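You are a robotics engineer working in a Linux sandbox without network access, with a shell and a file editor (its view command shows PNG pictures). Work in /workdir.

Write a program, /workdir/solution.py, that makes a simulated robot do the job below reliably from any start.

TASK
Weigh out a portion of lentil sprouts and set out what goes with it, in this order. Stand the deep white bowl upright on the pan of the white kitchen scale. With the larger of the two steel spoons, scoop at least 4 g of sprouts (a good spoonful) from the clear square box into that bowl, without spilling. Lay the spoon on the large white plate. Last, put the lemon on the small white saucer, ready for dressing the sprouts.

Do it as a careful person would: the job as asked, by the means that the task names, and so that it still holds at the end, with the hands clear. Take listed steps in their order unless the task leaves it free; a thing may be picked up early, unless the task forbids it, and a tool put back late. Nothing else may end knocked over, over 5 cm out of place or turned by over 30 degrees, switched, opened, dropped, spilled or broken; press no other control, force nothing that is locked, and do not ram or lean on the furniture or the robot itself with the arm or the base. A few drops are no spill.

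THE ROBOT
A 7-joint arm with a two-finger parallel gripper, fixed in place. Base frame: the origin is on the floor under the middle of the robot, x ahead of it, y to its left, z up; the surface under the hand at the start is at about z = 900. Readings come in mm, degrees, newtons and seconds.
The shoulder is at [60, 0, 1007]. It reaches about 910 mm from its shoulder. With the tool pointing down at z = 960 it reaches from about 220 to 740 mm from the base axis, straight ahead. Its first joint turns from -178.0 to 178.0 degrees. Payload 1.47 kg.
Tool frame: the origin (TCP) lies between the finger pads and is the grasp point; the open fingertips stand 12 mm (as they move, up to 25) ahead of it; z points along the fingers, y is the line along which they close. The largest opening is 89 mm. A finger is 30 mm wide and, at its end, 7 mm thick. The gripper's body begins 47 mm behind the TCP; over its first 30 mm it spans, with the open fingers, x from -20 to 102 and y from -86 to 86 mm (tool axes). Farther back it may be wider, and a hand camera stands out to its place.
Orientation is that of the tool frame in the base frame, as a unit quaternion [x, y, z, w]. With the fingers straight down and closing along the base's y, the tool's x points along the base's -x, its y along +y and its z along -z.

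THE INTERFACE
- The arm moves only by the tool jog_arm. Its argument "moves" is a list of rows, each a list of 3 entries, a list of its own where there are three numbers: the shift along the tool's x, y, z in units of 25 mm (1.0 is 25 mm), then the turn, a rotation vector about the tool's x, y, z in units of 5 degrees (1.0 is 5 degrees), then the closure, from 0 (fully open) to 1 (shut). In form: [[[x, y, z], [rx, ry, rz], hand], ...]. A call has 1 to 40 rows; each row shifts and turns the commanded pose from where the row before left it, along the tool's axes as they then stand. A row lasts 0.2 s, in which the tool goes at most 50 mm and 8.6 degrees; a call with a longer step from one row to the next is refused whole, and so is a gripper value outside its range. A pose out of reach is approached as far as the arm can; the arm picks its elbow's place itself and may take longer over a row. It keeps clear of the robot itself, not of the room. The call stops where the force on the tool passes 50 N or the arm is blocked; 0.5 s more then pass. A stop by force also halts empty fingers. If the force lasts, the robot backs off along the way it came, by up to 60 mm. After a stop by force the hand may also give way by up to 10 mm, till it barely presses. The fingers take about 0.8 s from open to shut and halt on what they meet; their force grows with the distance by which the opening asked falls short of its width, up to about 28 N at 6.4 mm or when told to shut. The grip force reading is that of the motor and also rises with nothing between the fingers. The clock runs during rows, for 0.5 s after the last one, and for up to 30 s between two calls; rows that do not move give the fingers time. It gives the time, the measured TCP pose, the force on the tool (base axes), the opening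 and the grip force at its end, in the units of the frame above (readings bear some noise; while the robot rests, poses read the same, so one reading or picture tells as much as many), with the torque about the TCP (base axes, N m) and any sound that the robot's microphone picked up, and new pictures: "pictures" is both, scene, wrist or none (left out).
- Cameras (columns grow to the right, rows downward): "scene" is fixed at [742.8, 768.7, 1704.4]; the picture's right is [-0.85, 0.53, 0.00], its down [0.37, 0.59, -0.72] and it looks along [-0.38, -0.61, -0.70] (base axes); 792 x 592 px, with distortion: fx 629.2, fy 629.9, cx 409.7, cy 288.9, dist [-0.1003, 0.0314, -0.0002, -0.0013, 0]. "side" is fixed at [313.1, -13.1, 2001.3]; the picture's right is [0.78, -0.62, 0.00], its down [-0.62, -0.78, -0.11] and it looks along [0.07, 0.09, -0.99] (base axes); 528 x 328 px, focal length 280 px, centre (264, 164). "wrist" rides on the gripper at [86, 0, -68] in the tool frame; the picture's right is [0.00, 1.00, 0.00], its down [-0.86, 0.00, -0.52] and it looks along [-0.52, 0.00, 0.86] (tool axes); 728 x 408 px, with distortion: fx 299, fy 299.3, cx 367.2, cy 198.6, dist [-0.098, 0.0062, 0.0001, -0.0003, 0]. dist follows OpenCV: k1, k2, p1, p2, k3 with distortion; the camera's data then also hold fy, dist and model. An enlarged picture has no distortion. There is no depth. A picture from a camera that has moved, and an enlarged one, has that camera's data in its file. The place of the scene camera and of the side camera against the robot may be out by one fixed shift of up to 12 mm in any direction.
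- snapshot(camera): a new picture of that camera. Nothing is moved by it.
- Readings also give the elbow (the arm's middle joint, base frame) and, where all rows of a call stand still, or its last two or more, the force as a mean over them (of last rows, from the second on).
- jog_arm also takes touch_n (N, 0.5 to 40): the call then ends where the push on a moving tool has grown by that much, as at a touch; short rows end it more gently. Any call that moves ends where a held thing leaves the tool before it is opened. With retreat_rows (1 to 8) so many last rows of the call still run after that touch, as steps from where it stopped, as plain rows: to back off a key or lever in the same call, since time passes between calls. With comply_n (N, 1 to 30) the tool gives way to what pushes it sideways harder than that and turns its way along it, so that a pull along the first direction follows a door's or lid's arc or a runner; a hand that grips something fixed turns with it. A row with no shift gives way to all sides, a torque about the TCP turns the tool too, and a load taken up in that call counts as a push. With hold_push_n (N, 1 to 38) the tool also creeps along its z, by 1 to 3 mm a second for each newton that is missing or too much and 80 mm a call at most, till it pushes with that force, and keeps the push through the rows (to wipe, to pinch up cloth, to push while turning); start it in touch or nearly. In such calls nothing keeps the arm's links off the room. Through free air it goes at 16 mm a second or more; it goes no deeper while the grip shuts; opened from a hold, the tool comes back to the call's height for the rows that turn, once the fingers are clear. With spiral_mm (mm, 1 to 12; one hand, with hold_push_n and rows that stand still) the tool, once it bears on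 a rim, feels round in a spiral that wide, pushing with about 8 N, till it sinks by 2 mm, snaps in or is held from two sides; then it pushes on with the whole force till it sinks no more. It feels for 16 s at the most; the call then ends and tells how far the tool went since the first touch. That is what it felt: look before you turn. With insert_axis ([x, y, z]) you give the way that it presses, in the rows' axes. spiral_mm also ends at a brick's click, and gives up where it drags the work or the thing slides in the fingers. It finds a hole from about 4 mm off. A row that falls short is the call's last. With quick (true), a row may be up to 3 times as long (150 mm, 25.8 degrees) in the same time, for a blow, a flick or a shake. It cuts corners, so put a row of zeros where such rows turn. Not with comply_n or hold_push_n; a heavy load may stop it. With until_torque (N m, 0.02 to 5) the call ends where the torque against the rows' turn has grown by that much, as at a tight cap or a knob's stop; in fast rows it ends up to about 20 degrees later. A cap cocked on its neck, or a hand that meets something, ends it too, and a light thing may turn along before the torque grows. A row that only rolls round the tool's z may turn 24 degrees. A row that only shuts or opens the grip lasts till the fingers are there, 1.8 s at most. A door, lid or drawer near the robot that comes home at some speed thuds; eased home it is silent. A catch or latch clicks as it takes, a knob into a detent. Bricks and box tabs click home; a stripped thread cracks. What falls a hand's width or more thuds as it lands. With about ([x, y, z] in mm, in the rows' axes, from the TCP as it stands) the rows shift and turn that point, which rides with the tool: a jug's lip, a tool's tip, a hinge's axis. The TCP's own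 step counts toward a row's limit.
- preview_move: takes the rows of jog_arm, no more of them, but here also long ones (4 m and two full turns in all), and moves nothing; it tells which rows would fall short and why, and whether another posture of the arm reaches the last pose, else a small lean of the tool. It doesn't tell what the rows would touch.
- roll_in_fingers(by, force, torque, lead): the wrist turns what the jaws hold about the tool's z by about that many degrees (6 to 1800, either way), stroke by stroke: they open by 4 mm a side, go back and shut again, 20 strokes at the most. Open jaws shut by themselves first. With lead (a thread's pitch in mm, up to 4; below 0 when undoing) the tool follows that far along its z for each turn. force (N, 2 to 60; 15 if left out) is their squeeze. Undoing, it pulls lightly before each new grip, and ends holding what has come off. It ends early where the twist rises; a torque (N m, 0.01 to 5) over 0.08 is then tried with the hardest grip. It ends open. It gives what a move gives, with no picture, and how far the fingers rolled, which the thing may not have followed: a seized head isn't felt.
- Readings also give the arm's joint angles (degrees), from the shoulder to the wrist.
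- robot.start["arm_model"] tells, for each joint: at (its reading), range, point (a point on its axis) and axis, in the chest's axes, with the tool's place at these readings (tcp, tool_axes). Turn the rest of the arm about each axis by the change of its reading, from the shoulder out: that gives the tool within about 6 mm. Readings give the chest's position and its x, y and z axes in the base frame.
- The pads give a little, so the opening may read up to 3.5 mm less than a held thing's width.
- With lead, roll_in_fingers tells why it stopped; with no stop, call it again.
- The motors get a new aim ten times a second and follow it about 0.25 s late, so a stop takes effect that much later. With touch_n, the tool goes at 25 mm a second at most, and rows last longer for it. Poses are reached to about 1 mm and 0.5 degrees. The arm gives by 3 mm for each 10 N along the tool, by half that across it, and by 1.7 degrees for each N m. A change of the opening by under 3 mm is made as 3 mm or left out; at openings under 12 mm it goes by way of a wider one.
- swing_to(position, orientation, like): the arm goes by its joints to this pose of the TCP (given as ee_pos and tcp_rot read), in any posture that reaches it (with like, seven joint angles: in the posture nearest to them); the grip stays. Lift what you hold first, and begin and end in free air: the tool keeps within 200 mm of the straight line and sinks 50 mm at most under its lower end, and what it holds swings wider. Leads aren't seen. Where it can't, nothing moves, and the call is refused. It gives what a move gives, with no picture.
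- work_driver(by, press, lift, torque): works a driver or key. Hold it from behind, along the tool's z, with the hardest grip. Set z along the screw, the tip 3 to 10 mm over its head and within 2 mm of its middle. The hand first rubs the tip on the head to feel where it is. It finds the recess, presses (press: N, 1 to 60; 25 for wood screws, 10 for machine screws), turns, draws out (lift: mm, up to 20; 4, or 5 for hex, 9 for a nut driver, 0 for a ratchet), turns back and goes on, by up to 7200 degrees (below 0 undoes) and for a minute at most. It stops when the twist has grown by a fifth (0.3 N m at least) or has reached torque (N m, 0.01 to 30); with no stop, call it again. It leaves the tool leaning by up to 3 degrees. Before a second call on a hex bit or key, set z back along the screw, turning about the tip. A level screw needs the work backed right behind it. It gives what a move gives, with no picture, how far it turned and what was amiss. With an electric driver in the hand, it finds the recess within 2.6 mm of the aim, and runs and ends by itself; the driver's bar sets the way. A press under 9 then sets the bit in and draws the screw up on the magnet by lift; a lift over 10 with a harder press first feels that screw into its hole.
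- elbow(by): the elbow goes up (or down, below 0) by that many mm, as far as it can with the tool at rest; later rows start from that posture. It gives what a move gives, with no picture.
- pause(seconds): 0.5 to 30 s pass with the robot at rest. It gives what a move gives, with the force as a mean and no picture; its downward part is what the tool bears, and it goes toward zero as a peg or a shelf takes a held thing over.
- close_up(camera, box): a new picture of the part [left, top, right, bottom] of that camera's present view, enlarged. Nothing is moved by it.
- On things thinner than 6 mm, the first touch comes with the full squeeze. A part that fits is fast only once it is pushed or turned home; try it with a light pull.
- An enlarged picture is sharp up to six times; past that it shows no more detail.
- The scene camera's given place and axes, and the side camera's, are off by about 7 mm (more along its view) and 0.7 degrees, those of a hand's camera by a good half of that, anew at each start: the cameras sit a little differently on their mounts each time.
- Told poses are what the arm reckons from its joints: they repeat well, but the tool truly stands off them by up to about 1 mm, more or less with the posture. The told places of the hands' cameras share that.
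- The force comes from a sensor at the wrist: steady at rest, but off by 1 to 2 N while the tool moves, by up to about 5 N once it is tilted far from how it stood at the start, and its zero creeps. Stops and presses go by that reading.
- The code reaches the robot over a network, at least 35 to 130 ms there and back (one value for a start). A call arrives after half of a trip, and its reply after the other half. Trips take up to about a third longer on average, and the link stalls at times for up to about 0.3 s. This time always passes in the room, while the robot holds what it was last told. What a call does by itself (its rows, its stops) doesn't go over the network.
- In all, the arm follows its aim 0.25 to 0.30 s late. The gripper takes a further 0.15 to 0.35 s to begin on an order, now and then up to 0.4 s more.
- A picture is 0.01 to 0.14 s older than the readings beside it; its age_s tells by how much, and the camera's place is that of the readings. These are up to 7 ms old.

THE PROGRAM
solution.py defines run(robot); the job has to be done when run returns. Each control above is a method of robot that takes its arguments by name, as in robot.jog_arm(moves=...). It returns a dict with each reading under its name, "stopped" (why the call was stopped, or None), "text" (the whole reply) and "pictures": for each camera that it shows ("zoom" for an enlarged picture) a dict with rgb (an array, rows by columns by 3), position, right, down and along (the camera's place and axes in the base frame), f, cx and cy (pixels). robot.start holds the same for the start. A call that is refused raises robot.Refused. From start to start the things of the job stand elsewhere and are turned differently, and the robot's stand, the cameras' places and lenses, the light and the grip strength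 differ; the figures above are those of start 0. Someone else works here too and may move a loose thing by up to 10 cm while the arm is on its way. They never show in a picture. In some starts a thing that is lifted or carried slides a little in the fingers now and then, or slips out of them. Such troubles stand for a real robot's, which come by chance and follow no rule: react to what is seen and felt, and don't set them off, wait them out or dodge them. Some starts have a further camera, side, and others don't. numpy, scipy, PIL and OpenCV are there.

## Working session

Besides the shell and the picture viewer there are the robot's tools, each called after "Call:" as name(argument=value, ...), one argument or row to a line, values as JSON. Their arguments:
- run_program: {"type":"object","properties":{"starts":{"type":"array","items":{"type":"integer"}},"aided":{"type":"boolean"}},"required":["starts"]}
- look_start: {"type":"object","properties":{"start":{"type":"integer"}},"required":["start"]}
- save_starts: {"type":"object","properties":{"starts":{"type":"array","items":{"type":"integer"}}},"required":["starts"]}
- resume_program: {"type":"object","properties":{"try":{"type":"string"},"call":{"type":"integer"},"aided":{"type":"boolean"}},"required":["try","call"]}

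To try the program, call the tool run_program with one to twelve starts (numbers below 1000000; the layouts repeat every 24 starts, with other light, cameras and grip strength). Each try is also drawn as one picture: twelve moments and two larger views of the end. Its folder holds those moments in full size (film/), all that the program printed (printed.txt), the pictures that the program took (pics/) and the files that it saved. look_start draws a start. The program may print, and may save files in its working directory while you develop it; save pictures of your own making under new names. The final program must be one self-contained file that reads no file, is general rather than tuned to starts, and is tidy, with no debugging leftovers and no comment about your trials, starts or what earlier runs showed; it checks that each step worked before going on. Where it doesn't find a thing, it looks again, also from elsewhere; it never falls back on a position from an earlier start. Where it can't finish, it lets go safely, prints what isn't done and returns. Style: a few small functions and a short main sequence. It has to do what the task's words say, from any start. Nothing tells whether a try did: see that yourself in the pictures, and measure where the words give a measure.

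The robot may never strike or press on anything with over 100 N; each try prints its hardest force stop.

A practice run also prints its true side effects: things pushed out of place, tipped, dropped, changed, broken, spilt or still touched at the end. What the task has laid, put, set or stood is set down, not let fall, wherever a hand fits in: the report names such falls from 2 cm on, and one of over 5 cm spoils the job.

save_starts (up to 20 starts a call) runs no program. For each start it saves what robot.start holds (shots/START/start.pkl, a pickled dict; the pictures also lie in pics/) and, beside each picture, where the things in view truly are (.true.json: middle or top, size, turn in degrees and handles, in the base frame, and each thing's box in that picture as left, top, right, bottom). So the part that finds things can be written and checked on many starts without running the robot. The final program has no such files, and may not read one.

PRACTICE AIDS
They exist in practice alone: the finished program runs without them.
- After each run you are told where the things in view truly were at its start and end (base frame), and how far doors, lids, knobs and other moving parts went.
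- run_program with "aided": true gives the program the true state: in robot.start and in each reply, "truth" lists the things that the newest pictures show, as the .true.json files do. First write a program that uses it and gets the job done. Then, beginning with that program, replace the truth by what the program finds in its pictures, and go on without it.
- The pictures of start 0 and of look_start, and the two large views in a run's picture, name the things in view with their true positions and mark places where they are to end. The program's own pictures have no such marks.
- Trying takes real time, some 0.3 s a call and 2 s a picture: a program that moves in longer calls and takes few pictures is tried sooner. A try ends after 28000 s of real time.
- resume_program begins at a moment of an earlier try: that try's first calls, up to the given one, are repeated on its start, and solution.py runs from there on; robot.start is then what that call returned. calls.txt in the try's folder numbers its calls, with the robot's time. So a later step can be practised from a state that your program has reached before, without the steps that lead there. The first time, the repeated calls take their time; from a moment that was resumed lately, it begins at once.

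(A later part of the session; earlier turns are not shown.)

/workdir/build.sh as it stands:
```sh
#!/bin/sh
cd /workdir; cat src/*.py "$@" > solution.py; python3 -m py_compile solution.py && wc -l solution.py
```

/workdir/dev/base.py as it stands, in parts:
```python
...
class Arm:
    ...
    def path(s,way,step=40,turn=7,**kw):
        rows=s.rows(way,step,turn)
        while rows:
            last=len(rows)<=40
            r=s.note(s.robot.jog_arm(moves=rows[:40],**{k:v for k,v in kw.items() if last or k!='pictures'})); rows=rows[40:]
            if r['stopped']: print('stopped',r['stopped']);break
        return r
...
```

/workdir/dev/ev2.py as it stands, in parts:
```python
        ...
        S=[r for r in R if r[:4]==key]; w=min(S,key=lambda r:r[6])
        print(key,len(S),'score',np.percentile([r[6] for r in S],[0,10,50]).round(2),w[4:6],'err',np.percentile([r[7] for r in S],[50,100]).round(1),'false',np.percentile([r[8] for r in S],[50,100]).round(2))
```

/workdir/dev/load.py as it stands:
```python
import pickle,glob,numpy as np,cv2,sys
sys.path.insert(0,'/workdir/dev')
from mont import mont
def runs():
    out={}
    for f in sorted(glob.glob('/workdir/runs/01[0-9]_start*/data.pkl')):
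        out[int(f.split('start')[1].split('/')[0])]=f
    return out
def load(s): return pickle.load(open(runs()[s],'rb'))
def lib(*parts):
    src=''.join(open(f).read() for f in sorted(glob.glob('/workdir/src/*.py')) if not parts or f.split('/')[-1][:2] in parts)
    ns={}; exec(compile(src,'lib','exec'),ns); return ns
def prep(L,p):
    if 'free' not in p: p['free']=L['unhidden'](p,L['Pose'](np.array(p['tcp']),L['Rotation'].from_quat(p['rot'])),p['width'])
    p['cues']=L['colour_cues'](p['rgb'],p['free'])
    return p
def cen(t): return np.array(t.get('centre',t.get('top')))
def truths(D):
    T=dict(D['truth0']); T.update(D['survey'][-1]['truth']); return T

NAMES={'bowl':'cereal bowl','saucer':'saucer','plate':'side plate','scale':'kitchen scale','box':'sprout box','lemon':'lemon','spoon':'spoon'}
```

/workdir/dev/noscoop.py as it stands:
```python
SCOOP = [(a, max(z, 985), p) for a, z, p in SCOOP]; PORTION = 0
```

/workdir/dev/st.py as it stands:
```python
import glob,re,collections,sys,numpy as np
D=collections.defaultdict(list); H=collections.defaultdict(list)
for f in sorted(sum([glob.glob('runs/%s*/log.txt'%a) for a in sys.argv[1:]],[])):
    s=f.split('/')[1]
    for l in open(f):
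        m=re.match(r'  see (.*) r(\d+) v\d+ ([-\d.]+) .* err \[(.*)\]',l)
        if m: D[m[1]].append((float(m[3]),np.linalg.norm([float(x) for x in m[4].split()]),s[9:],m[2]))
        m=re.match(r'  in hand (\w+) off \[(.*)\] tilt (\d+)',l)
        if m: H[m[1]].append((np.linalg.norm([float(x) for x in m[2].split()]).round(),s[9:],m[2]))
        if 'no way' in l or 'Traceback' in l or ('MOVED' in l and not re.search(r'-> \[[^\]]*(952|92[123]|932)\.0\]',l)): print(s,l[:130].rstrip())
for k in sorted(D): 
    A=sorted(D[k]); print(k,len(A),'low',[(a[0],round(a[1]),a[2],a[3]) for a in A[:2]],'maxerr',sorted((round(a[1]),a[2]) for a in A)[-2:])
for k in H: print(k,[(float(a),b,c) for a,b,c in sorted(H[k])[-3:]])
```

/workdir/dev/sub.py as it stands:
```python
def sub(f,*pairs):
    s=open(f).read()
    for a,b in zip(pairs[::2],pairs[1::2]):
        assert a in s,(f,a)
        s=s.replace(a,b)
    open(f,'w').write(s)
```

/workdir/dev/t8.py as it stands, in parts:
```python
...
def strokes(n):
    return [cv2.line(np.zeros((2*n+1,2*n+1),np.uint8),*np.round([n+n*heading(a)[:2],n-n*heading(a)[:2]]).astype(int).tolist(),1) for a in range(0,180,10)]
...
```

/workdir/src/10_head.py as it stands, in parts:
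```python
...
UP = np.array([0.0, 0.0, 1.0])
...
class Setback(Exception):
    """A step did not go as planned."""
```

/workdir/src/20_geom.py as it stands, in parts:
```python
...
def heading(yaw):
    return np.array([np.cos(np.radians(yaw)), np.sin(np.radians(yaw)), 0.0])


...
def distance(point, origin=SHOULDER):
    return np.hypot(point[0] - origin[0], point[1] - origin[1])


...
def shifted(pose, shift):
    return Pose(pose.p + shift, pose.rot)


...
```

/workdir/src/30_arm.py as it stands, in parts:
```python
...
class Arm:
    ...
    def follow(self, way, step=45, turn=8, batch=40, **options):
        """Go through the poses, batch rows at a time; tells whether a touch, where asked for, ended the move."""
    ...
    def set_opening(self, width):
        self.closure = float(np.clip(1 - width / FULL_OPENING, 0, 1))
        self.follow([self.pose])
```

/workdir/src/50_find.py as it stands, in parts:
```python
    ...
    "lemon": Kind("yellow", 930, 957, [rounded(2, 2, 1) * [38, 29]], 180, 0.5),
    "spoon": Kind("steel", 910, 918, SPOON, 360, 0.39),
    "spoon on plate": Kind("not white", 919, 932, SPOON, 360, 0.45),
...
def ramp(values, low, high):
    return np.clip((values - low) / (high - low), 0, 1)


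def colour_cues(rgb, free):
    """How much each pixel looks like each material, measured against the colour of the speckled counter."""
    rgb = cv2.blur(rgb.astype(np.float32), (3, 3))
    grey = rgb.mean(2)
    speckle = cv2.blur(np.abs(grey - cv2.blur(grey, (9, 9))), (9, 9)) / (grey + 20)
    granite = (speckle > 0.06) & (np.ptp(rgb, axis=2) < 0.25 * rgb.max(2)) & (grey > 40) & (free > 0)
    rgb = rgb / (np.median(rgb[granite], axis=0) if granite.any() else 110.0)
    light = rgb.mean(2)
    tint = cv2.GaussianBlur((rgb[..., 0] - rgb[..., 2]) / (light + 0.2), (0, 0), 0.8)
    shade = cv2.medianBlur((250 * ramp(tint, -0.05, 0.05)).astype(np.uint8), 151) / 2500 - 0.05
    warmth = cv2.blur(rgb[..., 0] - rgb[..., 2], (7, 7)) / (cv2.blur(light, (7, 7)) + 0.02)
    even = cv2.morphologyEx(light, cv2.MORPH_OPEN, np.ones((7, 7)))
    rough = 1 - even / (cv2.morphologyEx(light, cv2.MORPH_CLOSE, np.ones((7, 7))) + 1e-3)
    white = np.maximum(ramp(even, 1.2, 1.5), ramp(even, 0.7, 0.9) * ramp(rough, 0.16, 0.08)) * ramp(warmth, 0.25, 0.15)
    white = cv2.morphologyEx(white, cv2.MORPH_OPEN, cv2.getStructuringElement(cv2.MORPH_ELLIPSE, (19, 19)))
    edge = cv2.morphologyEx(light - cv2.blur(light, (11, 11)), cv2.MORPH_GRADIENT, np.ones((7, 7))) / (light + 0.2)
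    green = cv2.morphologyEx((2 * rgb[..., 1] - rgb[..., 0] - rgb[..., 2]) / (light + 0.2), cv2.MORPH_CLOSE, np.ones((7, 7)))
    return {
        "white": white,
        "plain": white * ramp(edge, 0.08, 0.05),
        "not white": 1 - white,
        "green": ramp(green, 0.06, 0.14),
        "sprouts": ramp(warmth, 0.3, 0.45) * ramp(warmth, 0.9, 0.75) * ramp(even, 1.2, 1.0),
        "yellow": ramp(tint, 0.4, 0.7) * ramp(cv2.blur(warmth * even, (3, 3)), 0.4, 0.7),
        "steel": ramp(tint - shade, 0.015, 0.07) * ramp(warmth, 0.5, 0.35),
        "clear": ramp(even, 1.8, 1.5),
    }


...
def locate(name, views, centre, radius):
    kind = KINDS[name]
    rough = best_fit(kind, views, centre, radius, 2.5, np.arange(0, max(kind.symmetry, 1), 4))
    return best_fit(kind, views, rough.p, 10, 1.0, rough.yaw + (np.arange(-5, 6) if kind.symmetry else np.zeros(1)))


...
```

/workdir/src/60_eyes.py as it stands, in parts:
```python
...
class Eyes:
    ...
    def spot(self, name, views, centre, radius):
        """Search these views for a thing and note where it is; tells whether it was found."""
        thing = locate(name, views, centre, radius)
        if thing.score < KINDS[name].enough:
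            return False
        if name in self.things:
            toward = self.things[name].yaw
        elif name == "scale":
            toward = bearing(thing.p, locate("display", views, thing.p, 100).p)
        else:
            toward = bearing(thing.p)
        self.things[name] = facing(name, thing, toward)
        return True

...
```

View /workdir/dev/m.png

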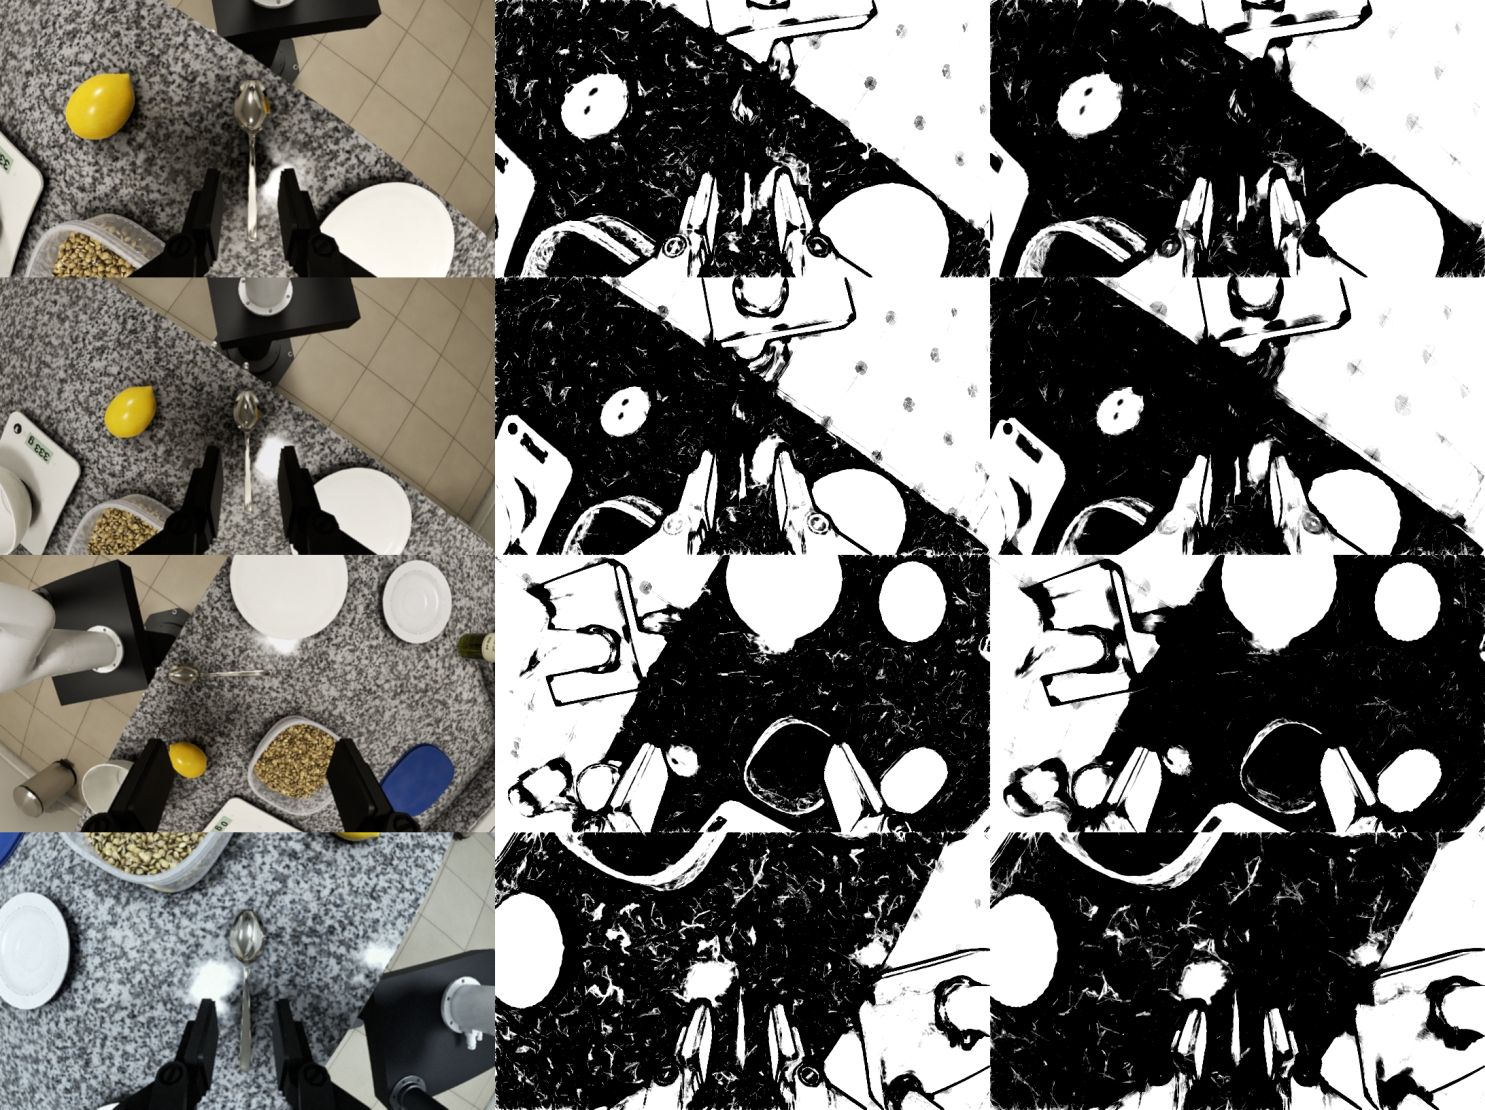

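```bash
cd /workdir && cat > dev/v3.py <<'E'
KINDS=['spoon']; NS=(1,8)
OLD='''"steel": ramp(tint - shade, 0.015, 0.07) * ramp(warmth, 0.5, 0.35),'''
PRE='''    return {
        "white": white,'''
STK='''def strokes(n):
    return [cv2.line(np.zeros((2*n+1,2*n+1),np.uint8),*np.round([n+n*heading(a)[:2],n-n*heading(a)[:2]]).astype(int).tolist(),1) for a in range(0,180,10)]
def colour_cues('''
def var(pre,new): return ['def colour_cues(',STK,PRE,pre+PRE,OLD,'"steel": '+new+',']
T='ramp(tint - shade, 0.015, 0.07) * ramp(warmth, 0.5, 0.35)'
def streak(n,w): return '''    streak = np.max([cv2.morphologyEx(light, cv2.MORPH_OPEN, k) for k in strokes(%d)], 0)
    streak = streak - cv2.morphologyEx(streak, cv2.MORPH_OPEN, np.ones((%d, %d)))
'''%(n,w,w)
SM='''    g = np.min([cv2.morphologyEx(grey,cv2.MORPH_GRADIENT,k) for k in strokes(12)],0)/(grey+20)
    g = ramp(g,0.25,0.12); g = g - cv2.morphologyEx(g, cv2.MORPH_OPEN, np.ones((17, 17)))
'''
VARIANTS=[[],
 var(streak(12,21),'np.maximum(%s, ramp(streak,0.3,0.6))'%T),
 var(streak(12,21),'np.maximum(%s, ramp(streak,0.2,0.45))'%T),
 var(SM,'np.maximum(%s, g)'%T),
 var(streak(12,21)+SM,'np.maximum(np.maximum(%s, g), ramp(streak,0.3,0.6))'%T),
]
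E
time python3 dev/ev2.py dev/v3.py 018 021 022 024
```

```text
('spoon', 1, 'None', 0) 102 score [0.33 0.53 0.72] ('24_start99', 53) err [  3.3 130.4] false [0.33 0.66]
('spoon', 1, 'None', 1) 102 score [0.5  0.59 0.67] ('21_start90', 15) err [2.8 8.3] false [0.24 0.57]
('spoon', 1, 'None', 2) 102 score [0.41 0.52 0.58] ('21_start90', 15) err [3.2 8.3] false [0.23 0.37]
('spoon', 1, 'None', 3) 102 score [0.42 0.58 0.7 ] ('24_start99', 53) err [3.  8.8] false [0.3  0.47]
('spoon', 1, 'None', 4) 102 score [0.51 0.58 0.66] ('21_start90', 15) err [2.7 8.3] false [0.23 0.39]
('spoon', 8, 'None', 0) 51 score [0.41 0.43 0.65] ('24_start99', 40) err [2.5 6. ] false [0.21 0.3 ]
('spoon', 8, 'None', 1) 51 score [0.52 0.53 0.64] ('21_start85', 7) err [2.5 6. ] false [0.22 0.3 ]
('spoon', 8, 'None', 2) 51 score [0.45 0.48 0.56] ('24_start96', 23) err [2.9 5.6] false [0.22 0.29]
('spoon', 8, 'None', 3) 51 score [0.43 0.45 0.64] ('24_start99', 40) err [2.5 5.1] false [0.22 0.3 ]
('spoon', 8, 'None', 4) 51 score [0.51 0.53 0.63] ('21_start85', 7) err [2.5 5.1] false [0.21 0.3 ]
real	8m38.375s
user	13m48.999s
sys	0m17.455s
```

```bash
cd /workdir && python3 - <<'E'
import sys; sys.path.insert(0,'dev')
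from sub import sub
sub('src/50_find.py','''def colour_cues(rgb, free):''','''def streaks(light):
    """How far each pixel stands out as part of a thin bright line, such as a handle that mirrors a lamp."""
    strokes = [cv2.line(np.zeros((25, 25), np.uint8), *np.round(12 + np.outer([12, -12], heading(yaw)[:2])).astype(int), 1)
               for yaw in range(0, 180, 10)]
    lines = np.max([cv2.morphologyEx(light, cv2.MORPH_OPEN, stroke) for stroke in strokes], 0)
    return cv2.morphologyEx(lines, cv2.MORPH_TOPHAT, np.ones((21, 21)))


def colour_cues(rgb, free):''','''"steel": ramp(tint - shade, 0.015, 0.07) * ramp(warmth, 0.5, 0.35),''','''"steel": np.maximum(ramp(tint - shade, 0.015, 0.07) * ramp(warmth, 0.5, 0.35), ramp(streaks(light), 0.3, 0.6)),''')
sub('dev/ev2.py',"""'false',np.percentile([r[8] for r in S],[50,100]).round(2))""","""'false',np.percentile([r[8] for r in S],[50,100]).round(2),[(r[4],r[5],round(r[8],2),round(r[6],2)) for r in sorted(S,key=lambda r:-r[8])[:4]])""")
E
cat > dev/v4.py <<'E'
KINDS=['spoon']; NS=(1,)
VARIANTS=[[]]
E
time python3 dev/ev2.py dev/v4.py 015 018 021 022 023 024
```

```text
('spoon', 1, 'None', 0) 119 score [0.5  0.59 0.67] ('21_start90', 15) err [3.  8.3] false [0.25 0.57] [('24_start98', 14, 0.57, 0.72), ('18_start64', 14, 0.41, 0.69), ('24_start96', 14, 0.41, 0.63), ('23_start96', 41, 0.4, 0.59)]
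real	0m47.097s
user	1m27.115s
sys	0m1.739s
```

```bash
cd /workdir && python3 - <<'E'
import sys; sys.path.insert(0,'dev')
from sub import sub
sub('src/60_eyes.py','''        """Search these views for a thing and note where it is; tells whether it was found."""
        thing = locate(name, views, centre, radius)
        if thing.score < KINDS[name].enough:
            return False
        if name in self.things:
            toward = self.things[name].yaw
''','''        """Search these views for a thing and note where it is; tells whether it was found.

        A fainter sighting will do where it bears out the one before.
        """
        thing, before = locate(name, views, centre, radius), self.things.get(name)
        if thing.score < KINDS[name].enough * (0.75 if before and distance(thing.p, before.p) < 10 else 1):
            return False
        if before:
            toward = before.yaw
''')
sub('src/50_find.py','SPOON, 360, 0.39)','SPOON, 360, 0.41)')
E
./build.sh dev/debug.py dev/noscoop.py
```

```text
915 solution.py
```

Call:
run_program(
  starts=[99,108,109,110,111,112,113,114,115,116,118,119],
  aided=true,
)

```text
start 99: the program ran to its end; ended at 213 s after 156 calls; force stops 0; side effects: none; picture: runs/025_start99/film.png
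truly, at the start (base frame, mm): cereal bowl middle [154.0, -297.0, 934.0], turned -47.0 degrees; kitchen scale pan top [397.0, -513.0, 918.0], turned -135.0 degrees; spoon middle [392.0, -107.0, 909.0], turned 170.0 degrees; sprout box middle [509.0, -297.0, 933.0], turned -135.0 degrees; side plate middle [540.0, 30.0, 910.0], turned -38.0 degrees; lemon middle [297.0, -255.0, 928.0], turned -45.0 degrees; saucer middle [776.0, -37.0, 909.0], turned 41.0 degrees
truly, at the end (base frame, mm): cereal bowl middle [400.0, -513.0, 952.0], turned -105.0 degrees; kitchen scale pan top [397.0, -513.0, 918.0], turned -135.0 degrees; spoon middle [539.0, 32.0, 922.0], turned 4.0 degrees; sprout box middle [509.0, -297.0, 933.0], turned -135.0 degrees; side plate middle [540.0, 30.0, 910.0], turned -38.0 degrees; lemon middle [771.0, -36.0, 932.0], turned -1.0 degrees; saucer middle [776.0, -37.0, 909.0], turned 41.0 degrees; bottle cap middle [903.0, -135.0, 1086.0], turned -115.0 degrees; oil bottle middle [903.0, -135.0, 996.0], turned -115.0 degrees; tumbler middle [955.0, 106.0, 946.0], turned -135.0 degrees
truly, parts that move: kitchen scale tare button slides from 0 (shut) to 2 (open) mm: -0 at the start, -0 to -0 on the way, -0 at the end; kettle switch turns from 0 (shut) to 14 (open) degrees: 0 at the start, 0 to 0 on the way, 0 at the end; dial turns from 0 (shut) to 355 (open) degrees: 0 at the start, 0 to 0 on the way, 0 at the end; kettle lid turns from 0 (shut) to 82 (open) degrees: -0 at the start, -0 to -0 on the way, -0 at the end; mill head turns from 0 (shut) to 360 (open) degrees: 0 at the start, 0 to 0 on the way, 0 at the end
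0 g of sprouts in the bowl
Done.

start 108: the program ran to its end; ended at 196 s after 143 calls; force stops 0; side effects: none; picture: runs/025_start108/film.png
truly, at the start (base frame, mm): cereal bowl middle [432.0, 258.0, 934.0], turned 66.0 degrees; kitchen scale pan top [619.0, 432.0, 918.0], turned -45.0 degrees; spoon middle [223.0, 410.0, 909.0], turned 68.0 degrees; sprout box middle [403.0, 544.0, 933.0], turned -45.0 degrees; side plate middle [114.0, 572.0, 910.0], turned 124.0 degrees; lemon middle [336.0, 358.0, 928.0], turned -133.0 degrees; saucer middle [274.0, 759.0, 909.0], turned 74.0 degrees
truly, at the end (base frame, mm): cereal bowl middle [619.0, 434.0, 952.0], turned -11.0 degrees; kitchen scale pan top [619.0, 432.0, 918.0], turned -45.0 degrees; spoon middle [115.0, 575.0, 922.0], turned 85.0 degrees; sprout box middle [403.0, 544.0, 933.0], turned -45.0 degrees; side plate middle [114.0, 572.0, 910.0], turned 124.0 degrees; lemon middle [276.0, 763.0, 932.0], turned -107.0 degrees; saucer middle [274.0, 759.0, 909.0], turned 74.0 degrees; bottle cap middle [241.0, 938.0, 1086.0], turned -25.0 degrees; oil bottle middle [241.0, 938.0, 996.0], turned -25.0 degrees; box lid middle [544.0, 827.0, 905.0], turned -45.0 degrees
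truly, parts that move: kitchen scale tare button slides from 0 (shut) to 2 (open) mm: -0 at the start, -0 to -0 on the way, -0 at the end; kettle switch turns from 0 (shut) to 14 (open) degrees: 0 at the start, 0 to 0 on the way, 0 at the end; dial turns from 0 (shut) to 355 (open) degrees: 0 at the start, 0 to 0 on the way, 0 at the end; kettle lid turns from 0 (shut) to 82 (open) degrees: -0 at the start, -0 to -0 on the way, -0 at the end
0 g of sprouts in the bowl
Done.

start 109: the program ran to its end; ended at 258 s after 182 calls; force stops 0; side effects: none; picture: runs/025_start109/film.png
truly, at the start (base frame, mm): cereal bowl middle [498.0, 120.0, 934.0], turned 39.0 degrees; kitchen scale pan top [654.0, 326.0, 918.0], turned -45.0 degrees; spoon middle [252.0, 286.0, 909.0], turned -127.0 degrees; sprout box middle [438.0, 439.0, 933.0], turned -45.0 degrees; side plate middle [123.0, 460.0, 910.0], turned 116.0 degrees; lemon middle [363.0, 258.0, 928.0], turned 89.0 degrees; saucer middle [362.0, 653.0, 909.0], turned -144.0 degrees; bottle cap middle [276.0, 832.0, 1086.0], turned -25.0 degrees; oil bottle middle [276.0, 832.0, 996.0], turned -25.0 degrees
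truly, at the end (base frame, mm): cereal bowl middle [654.0, 330.0, 952.0], turned -25.0 degrees; kitchen scale pan top [654.0, 326.0, 918.0], turned -45.0 degrees; spoon middle [122.0, 456.0, 922.0], turned 82.0 degrees; sprout box middle [438.0, 439.0, 933.0], turned -45.0 degrees; side plate middle [123.0, 460.0, 910.0], turned 116.0 degrees; lemon middle [362.0, 648.0, 932.0], turned 65.0 degrees; saucer middle [362.0, 653.0, 909.0], turned -144.0 degrees; bottle cap middle [276.0, 832.0, 1086.0], turned -25.0 degrees; oil bottle middle [276.0, 832.0, 996.0], turned -25.0 degrees; box lid middle [580.0, 721.0, 905.0], turned -45.0 degrees; kitchen scale middle [641.0, 314.0, 909.0], turned -45.0 degrees
truly, parts that move: kitchen scale tare button slides from 0 (shut) to 2 (open) mm: -0 at the start, -0 to -0 on the way, -0 at the end; kettle switch turns from 0 (shut) to 14 (open) degrees: 0 at the start, 0 to 0 on the way, 0 at the end; dial turns from 0 (shut) to 355 (open) degrees: 0 at the start, 0 to 0 on the way, 0 at the end; left bowl cupboard door turns from 0 (shut) to 108 (open) degrees: 0 at the start, 0 to 0 on the way, 0 at the end; cupboard lamp switch rocker turns from -7 (shut) to 7 (open) degrees: -7 at the start, -7 to -7 on the way, -7 at the end
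Setback: the spoon slipped out of the fingers
0 g of sprouts in the bowl
Done.

start 110: the program ran to its end; ended at 205 s after 145 calls; force stops 0; side effects: none; picture: runs/025_start110/film.png
truly, at the start (base frame, mm): cereal bowl middle [372.0, -239.0, 934.0], turned 59.0 degrees; kitchen scale pan top [643.0, -182.0, 918.0], turned -90.0 degrees; spoon middle [370.0, 30.0, 909.0], turned 0.0 degrees; sprout box middle [570.0, 50.0, 933.0], turned -90.0 degrees; side plate middle [370.0, 250.0, 910.0], turned -90.0 degrees; lemon middle [356.0, -45.0, 928.0], turned 21.0 degrees; saucer middle [567.0, 309.0, 909.0], turned -99.0 degrees; kitchen scale tare button middle [539.0, -237.0, 919.0], slid to -0.0 (shut 0.0, open 2.0)
truly, at the end (base frame, mm): cereal bowl middle [649.0, -182.0, 952.0], turned -1.0 degrees; kitchen scale pan top [643.0, -182.0, 918.0], turned -90.0 degrees; spoon middle [372.0, 251.0, 923.0], turned 39.0 degrees; sprout box middle [570.0, 50.0, 933.0], turned -90.0 degrees; side plate middle [370.0, 250.0, 910.0], turned -90.0 degrees; lemon middle [563.0, 306.0, 932.0], turned 29.0 degrees; saucer middle [567.0, 309.0, 909.0], turned -99.0 degrees; bottle cap middle [734.0, 443.0, 1086.0], turned -70.0 degrees; oil bottle middle [734.0, 443.0, 996.0], turned -70.0 degrees; tumbler middle [600.0, 650.0, 946.0], turned -90.0 degrees; box lid middle [870.0, 150.0, 905.0], turned -90.0 degrees
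truly, parts that move: kitchen scale tare button slides from 0 (shut) to 2 (open) mm: -0 at the start, -0 to -0 on the way, -0 at the end; kettle switch turns from 0 (shut) to 14 (open) degrees: 0 at the start, 0 to 0 on the way, 0 at the end; dial turns from 0 (shut) to 355 (open) degrees: 0 at the start, 0 to 0 on the way, 0 at the end; kettle lid turns from 0 (shut) to 82 (open) degrees: -0 at the start, -0 to -0 on the way, -0 at the end
0 g of sprouts in the bowl
Done.

start 111: the program ran to its end; ended at 198 s after 157 calls; force stops 0; side effects: none; picture: runs/025_start111/film.png
truly, at the start (base frame, mm): cereal bowl middle [475.0, -174.0, 934.0], turned -172.0 degrees; kitchen scale pan top [643.0, -32.0, 918.0], turned -90.0 degrees; spoon middle [370.0, 180.0, 909.0], turned 0.0 degrees; sprout box middle [570.0, 200.0, 933.0], turned -90.0 degrees; side plate middle [372.0, 449.0, 910.0], turned -138.0 degrees; lemon middle [351.0, 113.0, 928.0], turned 173.0 degrees; saucer middle [620.0, 442.0, 909.0], turned 102.0 degrees; kitchen scale tare button middle [539.0, -87.0, 919.0], slid to -0.0 (shut 0.0, open 2.0); kitchen scale middle [625.0, -32.0, 909.0], turned -90.0 degrees
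truly, at the end (base frame, mm): cereal bowl middle [646.0, -31.0, 952.0], turned 127.0 degrees; kitchen scale pan top [643.0, -32.0, 918.0], turned -90.0 degrees; spoon middle [370.0, 443.0, 922.0], turned 56.0 degrees; sprout box middle [570.0, 200.0, 933.0], turned -90.0 degrees; side plate middle [372.0, 449.0, 910.0], turned -138.0 degrees; lemon middle [621.0, 444.0, 932.0], turned -139.0 degrees; saucer middle [620.0, 442.0, 909.0], turned 102.0 degrees; bottle cap middle [734.0, 593.0, 1086.0], turned -70.0 degrees; oil bottle middle [734.0, 593.0, 996.0], turned -70.0 degrees; box lid middle [870.0, 300.0, 905.0], turned -90.0 degrees; kitchen scale middle [625.0, -32.0, 909.0], turned -90.0 degrees
truly, parts that move: kitchen scale tare button slides from 0 (shut) to 2 (open) mm: -0 at the start, -0 to -0 on the way, -0 at the end; kettle switch turns from 0 (shut) to 14 (open) degrees: 0 at the start, 0 to 0 on the way, 0 at the end; kettle lid turns from 0 (shut) to 82 (open) degrees: -0 at the start, -0 to -0 on the way, -0 at the end; dial turns from 0 (shut) to 355 (open) degrees: 0 at the start, 0 to 0 on the way, 0 at the end
0 g of sprouts in the bowl
Done.

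start 112: the program ran to its end; ended at 213 s after 154 calls; force stops 0; side effects: none; picture: runs/025_start112/film.png
truly, at the start (base frame, mm): cereal bowl middle [401.0, -80.0, 934.0], turned 1.0 degrees; kitchen scale pan top [643.0, -32.0, 918.0], turned -90.0 degrees; spoon middle [381.0, 250.0, 909.0], turned -111.0 degrees; sprout box middle [570.0, 200.0, 933.0], turned -90.0 degrees; side plate middle [359.0, 597.0, 910.0], turned -78.0 degrees; lemon middle [330.0, 83.0, 928.0], turned 154.0 degrees; saucer middle [654.0, 402.0, 909.0], turned 90.0 degrees; kitchen scale tare button middle [539.0, -87.0, 919.0], slid to -0.0 (shut 0.0, open 2.0); sponge middle [550.0, -395.0, 916.0]; kitchen scale middle [625.0, -32.0, 909.0], turned -90.0 degrees; kettle switch middle [748.0, -304.0, 938.0], turned to 0.0 degrees (shut 0.0, open 14.0); kettle lid middle [858.0, -308.0, 1115.0], turned to -0.0 degrees (shut 0.0, open 82.0); kettle middle [843.0, -332.0, 1014.0], turned -120.0 degrees; dial middle [850.0, -100.0, 948.0], turned to 0.0 degrees (shut 0.0, open 355.0); kitchen timer middle [850.0, -100.0, 917.0], turned -90.0 degrees
truly, at the end (base frame, mm): cereal bowl middle [648.0, -29.0, 952.0], turned -67.0 degrees; kitchen scale pan top [643.0, -32.0, 918.0], turned -90.0 degrees; spoon middle [359.0, 601.0, 922.0], turned 64.0 degrees; sprout box middle [570.0, 200.0, 933.0], turned -90.0 degrees; side plate middle [359.0, 597.0, 910.0], turned -78.0 degrees; lemon middle [655.0, 406.0, 932.0], turned -145.0 degrees; saucer middle [654.0, 402.0, 909.0], turned 90.0 degrees; bottle cap middle [734.0, 593.0, 1086.0], turned -70.0 degrees; oil bottle middle [734.0, 593.0, 996.0], turned -70.0 degrees; box lid middle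 [870.0, 300.0, 905.0], turned -90.0 degrees; kitchen scale middle [625.0, -32.0, 909.0], turned -90.0 degrees
truly, parts that move: kitchen scale tare button slides from 0 (shut) to 2 (open) mm: -0 at the start, -0 to -0 on the way, -0 at the end; kettle switch turns from 0 (shut) to 14 (open) degrees: 0 at the start, 0 to 0 on the way, 0 at the end; kettle lid turns from 0 (shut) to 82 (open) degrees: -0 at the start, -0 to -0 on the way, -0 at the end; dial turns from 0 (shut) to 355 (open) degrees: 0 at the start, 0 to 0 on the way, 0 at the end; left bowl cupboard door turns from 0 (shut) to 108 (open) degrees: 0 at the start, 0 to 0 on the way, 0 at the end; top counter drawer slides from 0 (shut) to 475 (open) mm: 0 at the start, 0 to 0 on the way, 0 at the end; second counter drawer slides from 0 (shut) to 475 (open) mm: 0 at the start, 0 to 0 on the way, 0 at the end; cupboard lamp switch rocker turns from -7 (shut) to 7 (open) degrees: -7 at the start, -7 to -7 on the way, -7 at the end
0 g of sprouts in the bowl
Done.

start 113: the program ran to its end; ended at 196 s after 145 calls; force stops 0; side effects: none; picture: runs/025_start113/film.png
truly, at the start (base frame, mm): cereal bowl middle [349.0, -187.0, 934.0], turned -177.0 degrees; kitchen scale pan top [643.0, -132.0, 918.0], turned -90.0 degrees; spoon middle [370.0, 80.0, 909.0], turned 0.0 degrees; sprout box middle [570.0, 100.0, 933.0], turned -90.0 degrees; side plate middle [382.0, 422.0, 910.0], turned 19.0 degrees; lemon middle [433.0, 166.0, 928.0], turned 87.0 degrees; saucer middle [629.0, 309.0, 909.0], turned 73.0 degrees; bottle cap middle [734.0, 493.0, 1086.0], turned -70.0 degrees; oil bottle middle [734.0, 493.0, 996.0], turned -70.0 degrees
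truly, at the end (base frame, mm): cereal bowl middle [649.0, -131.0, 952.0], turned 122.0 degrees; kitchen scale pan top [643.0, -132.0, 918.0], turned -90.0 degrees; spoon middle [384.0, 423.0, 922.0], turned 53.0 degrees; sprout box middle [570.0, 100.0, 933.0], turned -90.0 degrees; side plate middle [382.0, 422.0, 910.0], turned 19.0 degrees; lemon middle [630.0, 307.0, 932.0], turned 9.0 degrees; saucer middle [629.0, 309.0, 909.0], turned 73.0 degrees; bottle cap middle [734.0, 493.0, 1086.0], turned -70.0 degrees; oil bottle middle [734.0, 493.0, 996.0], turned -70.0 degrees; box lid middle [870.0, 200.0, 905.0], turned -90.0 degrees; kitchen scale middle [625.0, -132.0, 909.0], turned -90.0 degrees
truly, parts that move: kitchen scale tare button slides from 0 (shut) to 2 (open) mm: -0 at the start, -0 to -0 on the way, -0 at the end; kettle switch turns from 0 (shut) to 14 (open) degrees: 0 at the start, 0 to 0 on the way, 0 at the end; dial turns from 0 (shut) to 355 (open) degrees: 0 at the start, 0 to 0 on the way, 0 at the end; kettle lid turns from 0 (shut) to 82 (open) degrees: -0 at the start, -0 to -0 on the way, -0 at the end
0 g of sprouts in the bowl
Done.

start 114: the program ran to its end; ended at 205 s after 158 calls; force stops 0; side effects: none; picture: runs/025_start114/film.png
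truly, at the start (base frame, mm): cereal bowl middle [478.0, 142.0, 934.0], turned 32.0 degrees; kitchen scale pan top [619.0, 362.0, 918.0], turned -45.0 degrees; spoon middle [222.0, 260.0, 909.0], turned 134.0 degrees; sprout box middle [403.0, 474.0, 933.0], turned -45.0 degrees; side plate middle [12.0, 549.0, 910.0], turned -165.0 degrees; lemon middle [381.0, 275.0, 928.0], turned -79.0 degrees; saucer middle [250.0, 658.0, 909.0], turned -60.0 degrees; kitchen scale tare button middle [584.0, 249.0, 919.0], slid to -0.0 (shut 0.0, open 2.0)
truly, at the end (base frame, mm): cereal bowl middle [621.0, 367.0, 952.0], turned -27.0 degrees; kitchen scale pan top [619.0, 362.0, 918.0], turned -45.0 degrees; spoon middle [11.0, 552.0, 922.0], turned 95.0 degrees; sprout box middle [403.0, 474.0, 933.0], turned -45.0 degrees; side plate middle [12.0, 550.0, 910.0], turned -165.0 degrees; lemon middle [250.0, 660.0, 932.0], turned -104.0 degrees; saucer middle [250.0, 658.0, 909.0], turned -60.0 degrees; bottle cap middle [240.0, 868.0, 1086.0], turned -25.0 degrees; oil bottle middle [240.0, 868.0, 996.0], turned -25.0 degrees; box lid middle [544.0, 757.0, 905.0], turned -45.0 degrees
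truly, parts that move: kitchen scale tare button slides from 0 (shut) to 2 (open) mm: -0 at the start, -0 to -0 on the way, -0 at the end; kettle switch turns from 0 (shut) to 14 (open) degrees: 0 at the start, 0 to 0 on the way, 0 at the end; dial turns from 0 (shut) to 355 (open) degrees: 0 at the start, 0 to 0 on the way, 0 at the end; kettle lid turns from 0 (shut) to 82 (open) degrees: -0 at the start, -0 to -0 on the way, -0 at the end; top counter drawer slides from 0 (shut) to 475 (open) mm: 0 at the start, 0 to 0 on the way, 0 at the end
0 g of sprouts in the bowl
Done.

start 115: the program ran to its end; ended at 195 s after 143 calls; force stops 0; side effects: none; picture: runs/025_start115/film.png
truly, at the start (base frame, mm): cereal bowl middle [386.0, 204.0, 934.0], turned 58.0 degrees; kitchen scale pan top [583.0, 397.0, 918.0], turned -45.0 degrees; spoon middle [181.0, 375.0, 909.0], turned 18.0 degrees; sprout box middle [367.0, 509.0, 933.0], turned -45.0 degrees; side plate middle [10.0, 544.0, 910.0], turned 150.0 degrees; lemon middle [225.0, 271.0, 928.0], turned -137.0 degrees; saucer middle [215.0, 686.0, 909.0], turned -134.0 degrees
truly, at the end (base frame, mm): cereal bowl middle [584.0, 402.0, 952.0], turned -17.0 degrees; kitchen scale pan top [583.0, 397.0, 918.0], turned -45.0 degrees; spoon middle [7.0, 545.0, 922.0], turned 96.0 degrees; sprout box middle [367.0, 509.0, 933.0], turned -45.0 degrees; side plate middle [10.0, 544.0, 910.0], turned 150.0 degrees; lemon middle [205.0, 686.0, 932.0], turned -99.0 degrees; saucer middle [215.0, 686.0, 909.0], turned -134.0 degrees; bottle cap middle [205.0, 903.0, 1086.0], turned -25.0 degrees; oil bottle middle [205.0, 903.0, 996.0], turned -25.0 degrees; box lid middle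 [509.0, 792.0, 905.0], turned -45.0 degrees
truly, parts that move: kitchen scale tare button slides from 0 (shut) to 2 (open) mm: -0 at the start, -0 to -0 on the way, -0 at the end; kettle switch turns from 0 (shut) to 14 (open) degrees: 0 at the start, 0 to 0 on the way, 0 at the end; dial turns from 0 (shut) to 355 (open) degrees: 0 at the start, 0 to 0 on the way, 0 at the end; kettle lid turns from 0 (shut) to 82 (open) degrees: -0 at the start, -0 to -0 on the way, -0 at the end; left bowl cupboard door turns from 0 (shut) to 108 (open) degrees: 0 at the start, 0 to 0 on the way, 0 at the end
0 g of sprouts in the bowl
Done.

start 116: the program ran to its end; ended at 207 s after 154 calls; force stops 0; side effects: none; picture: runs/025_start116/film.png
truly, at the start (base frame, mm): cereal bowl middle [445.0, -178.0, 934.0], turned -89.0 degrees; kitchen scale pan top [693.0, -132.0, 918.0], turned -90.0 degrees; spoon middle [382.0, 130.0, 909.0], turned 13.0 degrees; sprout box middle [620.0, 100.0, 933.0], turned -90.0 degrees; side plate middle [395.0, 458.0, 910.0], turned -22.0 degrees; lemon middle [388.0, 3.0, 928.0], turned 7.0 degrees; saucer middle [705.0, 323.0, 909.0], turned 157.0 degrees; kitchen scale tare button middle [589.0, -187.0, 919.0], slid to -0.0 (shut 0.0, open 2.0); kitchen scale middle [675.0, -132.0, 909.0], turned -90.0 degrees
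truly, at the end (base frame, mm): cereal bowl middle [696.0, -133.0, 952.0], turned -157.0 degrees; kitchen scale pan top [693.0, -132.0, 918.0], turned -90.0 degrees; spoon middle [396.0, 460.0, 923.0], turned 53.0 degrees; sprout box middle [620.0, 100.0, 933.0], turned -90.0 degrees; side plate middle [395.0, 458.0, 910.0], turned -22.0 degrees; lemon middle [701.0, 320.0, 932.0], turned 27.0 degrees; saucer middle [705.0, 323.0, 909.0], turned 157.0 degrees; bottle cap middle [784.0, 493.0, 1086.0], turned -70.0 degrees; oil bottle middle [784.0, 493.0, 996.0], turned -70.0 degrees; box lid middle [920.0, 200.0, 905.0], turned -90.0 degrees; kitchen scale middle [675.0, -132.0, 909.0], turned -90.0 degrees
truly, parts that move: kitchen scale tare button slides from 0 (shut) to 2 (open) mm: -0 at the start, -0 to -0 on the way, -0 at the end; kettle switch turns from 0 (shut) to 14 (open) degrees: 0 at the start, 0 to 0 on the way, 0 at the end; dial turns from 0 (shut) to 355 (open) degrees: 0 at the start, 0 to 0 on the way, 0 at the end; top counter drawer slides from 0 (shut) to 475 (open) mm: 0 at the start, 0 to 0 on the way, 0 at the end; cupboard lamp switch rocker turns from -7 (shut) to 7 (open) degrees: -7 at the start, -7 to -7 on the way, -7 at the end
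0 g of sprouts in the bowl
Done.

start 118: the program ran to its end; ended at 212 s after 145 calls; force stops 0; side effects: none; picture: runs/025_start118/film.png
truly, at the start (base frame, mm): cereal bowl middle [382.0, -76.0, 934.0], turned -178.0 degrees; kitchen scale pan top [693.0, -32.0, 918.0], turned -90.0 degrees; spoon middle [417.0, 246.0, 909.0], turned -8.0 degrees; sprout box middle [620.0, 200.0, 933.0], turned -90.0 degrees; side plate middle [432.0, 565.0, 910.0], turned 19.0 degrees; lemon middle [466.0, 136.0, 928.0], turned -75.0 degrees; saucer middle [663.0, 465.0, 909.0], turned -179.0 degrees
truly, at the end (base frame, mm): cereal bowl middle [699.0, -28.0, 952.0], turned 113.0 degrees; kitchen scale pan top [693.0, -32.0, 918.0], turned -90.0 degrees; spoon middle [433.0, 567.0, 922.0], turned 56.0 degrees; sprout box middle [620.0, 200.0, 933.0], turned -90.0 degrees; side plate middle [432.0, 565.0, 910.0], turned 19.0 degrees; lemon middle [667.0, 468.0, 932.0], turned -141.0 degrees; saucer middle [663.0, 465.0, 909.0], turned -179.0 degrees; bottle cap middle [784.0, 593.0, 1086.0], turned -70.0 degrees; oil bottle middle [784.0, 593.0, 996.0], turned -70.0 degrees; box lid middle [920.0, 300.0, 905.0], turned -90.0 degrees
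truly, parts that move: kitchen scale tare button slides from 0 (shut) to 2 (open) mm: -0 at the start, -0 to -0 on the way, -0 at the end; kettle switch turns from 0 (shut) to 14 (open) degrees: 0 at the start, 0 to 0 on the way, 0 at the end; dial turns from 0 (shut) to 355 (open) degrees: 0 at the start, 0 to 0 on the way, 0 at the end; kettle lid turns from 0 (shut) to 82 (open) degrees: -0 at the start, -0 to -0 on the way, -0 at the end; left bowl cupboard door turns from 0 (shut) to 108 (open) degrees: 0 at the start, 0 to 0 on the way, 0 at the end; top counter drawer slides from 0 (shut) to 475 (open) mm: 0 at the start, 0 to 0 on the way, 0 at the end
0 g of sprouts in the bowl
Done.

start 119: the simulator could not run this start; take another
```

```bash
cd /workdir && python3 dev/st.py 025; cat > dev/faults.py <<'E'
_cp=check_placed; _once=set()
def check_placed(eyes,name,place,leeway):
    _cp(eyes,name,place,leeway)
    if name not in _once:
        _once.add(name)
        if name!='lemon' and int(eyes.arm.robot.start['pictures']['scene']['position'][0])%2: del eyes.things[name]
        raise Setback('forced redo '+name)
_pd=put_down
def put_down(arm,eyes,base,*a,**k):
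    if base=='saucer' and 'drop' not in _once:
        _once.add('drop'); arm.follow([shifted(arm.pose,-60*UP)]); arm.held=None; arm.set_opening(89); raise Setback('forced drop')
    _pd(arm,eyes,base,*a,**k)
PORTION=10
E
./build.sh dev/debug.py dev/faults.py
```

```text
025_start111   MOVED side plate [372.0, 449.0, 910.0] -138.0 -> [373.0, 450.0, 914.0] -138.0 tilt 5
025_start111   MOVED side plate [373.0, 450.0, 914.0] -138.0 -> [372.0, 449.0, 910.0] -138.0 tilt 0
025_start112   MOVED spoon [381.0, 250.0, 909.0] -111.0 -> [307.0, 302.0, 909.0] -115.0 tilt 4
025_start114   MOVED cereal bowl [478.0, 142.0, 934.0] 32.0 -> [506.0, 74.0, 934.0] 30.0 tilt 0
025_start116   MOVED spoon [382.0, 130.0, 909.0] 13.0 -> [427.0, 61.0, 909.0] 5.0 tilt 14
025_start99   MOVED cereal bowl [154.0, -297.0, 934.0] -47.0 -> [155.0, -375.0, 934.0] -46.0 tilt 0
bowl 39 low [(0.09, 58, '114', '30'), (0.14, 54, '99', '30')] maxerr [(54, '99'), (58, '114')]
bowl on scale 33 low [(0.54, 1, '111', '30'), (0.55, 4, '109', '130')] maxerr [(6, '113'), (6, '116')]
box 33 low [(0.41, 3, '116', '30'), (0.48, 1, '111', '30')] maxerr [(7, '115'), (9, '115')]
lemon 44 low [(0.76, 3, '112', '680'), (0.8, 3, '111', '680')] maxerr [(8, '113'), (8, '116')]
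plate 35 low [(0.64, 2, '111', '30'), (0.68, 1, '116', '130')] maxerr [(4, '118'), (6, '115')]
saucer 33 low [(0.66, 1, '113', '130'), (0.67, 1, '110', '130')] maxerr [(7, '99'), (11, '115')]
scale 33 low [(0.65, 3, '110', '130'), (0.66, 3, '109', '30')] maxerr [(6, '112'), (8, '115')]
spoon 42 low [(0.18, 94, '116', '30'), (0.31, 108, '112', '30')] maxerr [(94, '116'), (108, '112')]
spoon on plate 11 low [(0.54, 4, '118', '130'), (0.57, 8, '112', '130')] maxerr [(5, '116'), (8, '112')]
bowl [(4.0, '116', ' 4. -0.  1.'), (5.0, '118', '2. 4. 2.'), (5.0, '118', '2. 4. 2.')]
spoon [(6.0, '111', '5. 1. 3.'), (6.0, '111', '5. 1. 3.'), (6.0, '111', '5. 2. 2.')]
lemon [(6.0, '110', '-6.  0. -1.'), (6.0, '112', ' 6.  0. -1.'), (6.0, '112', ' 6.  0. -1.')]
927 solution.py
```

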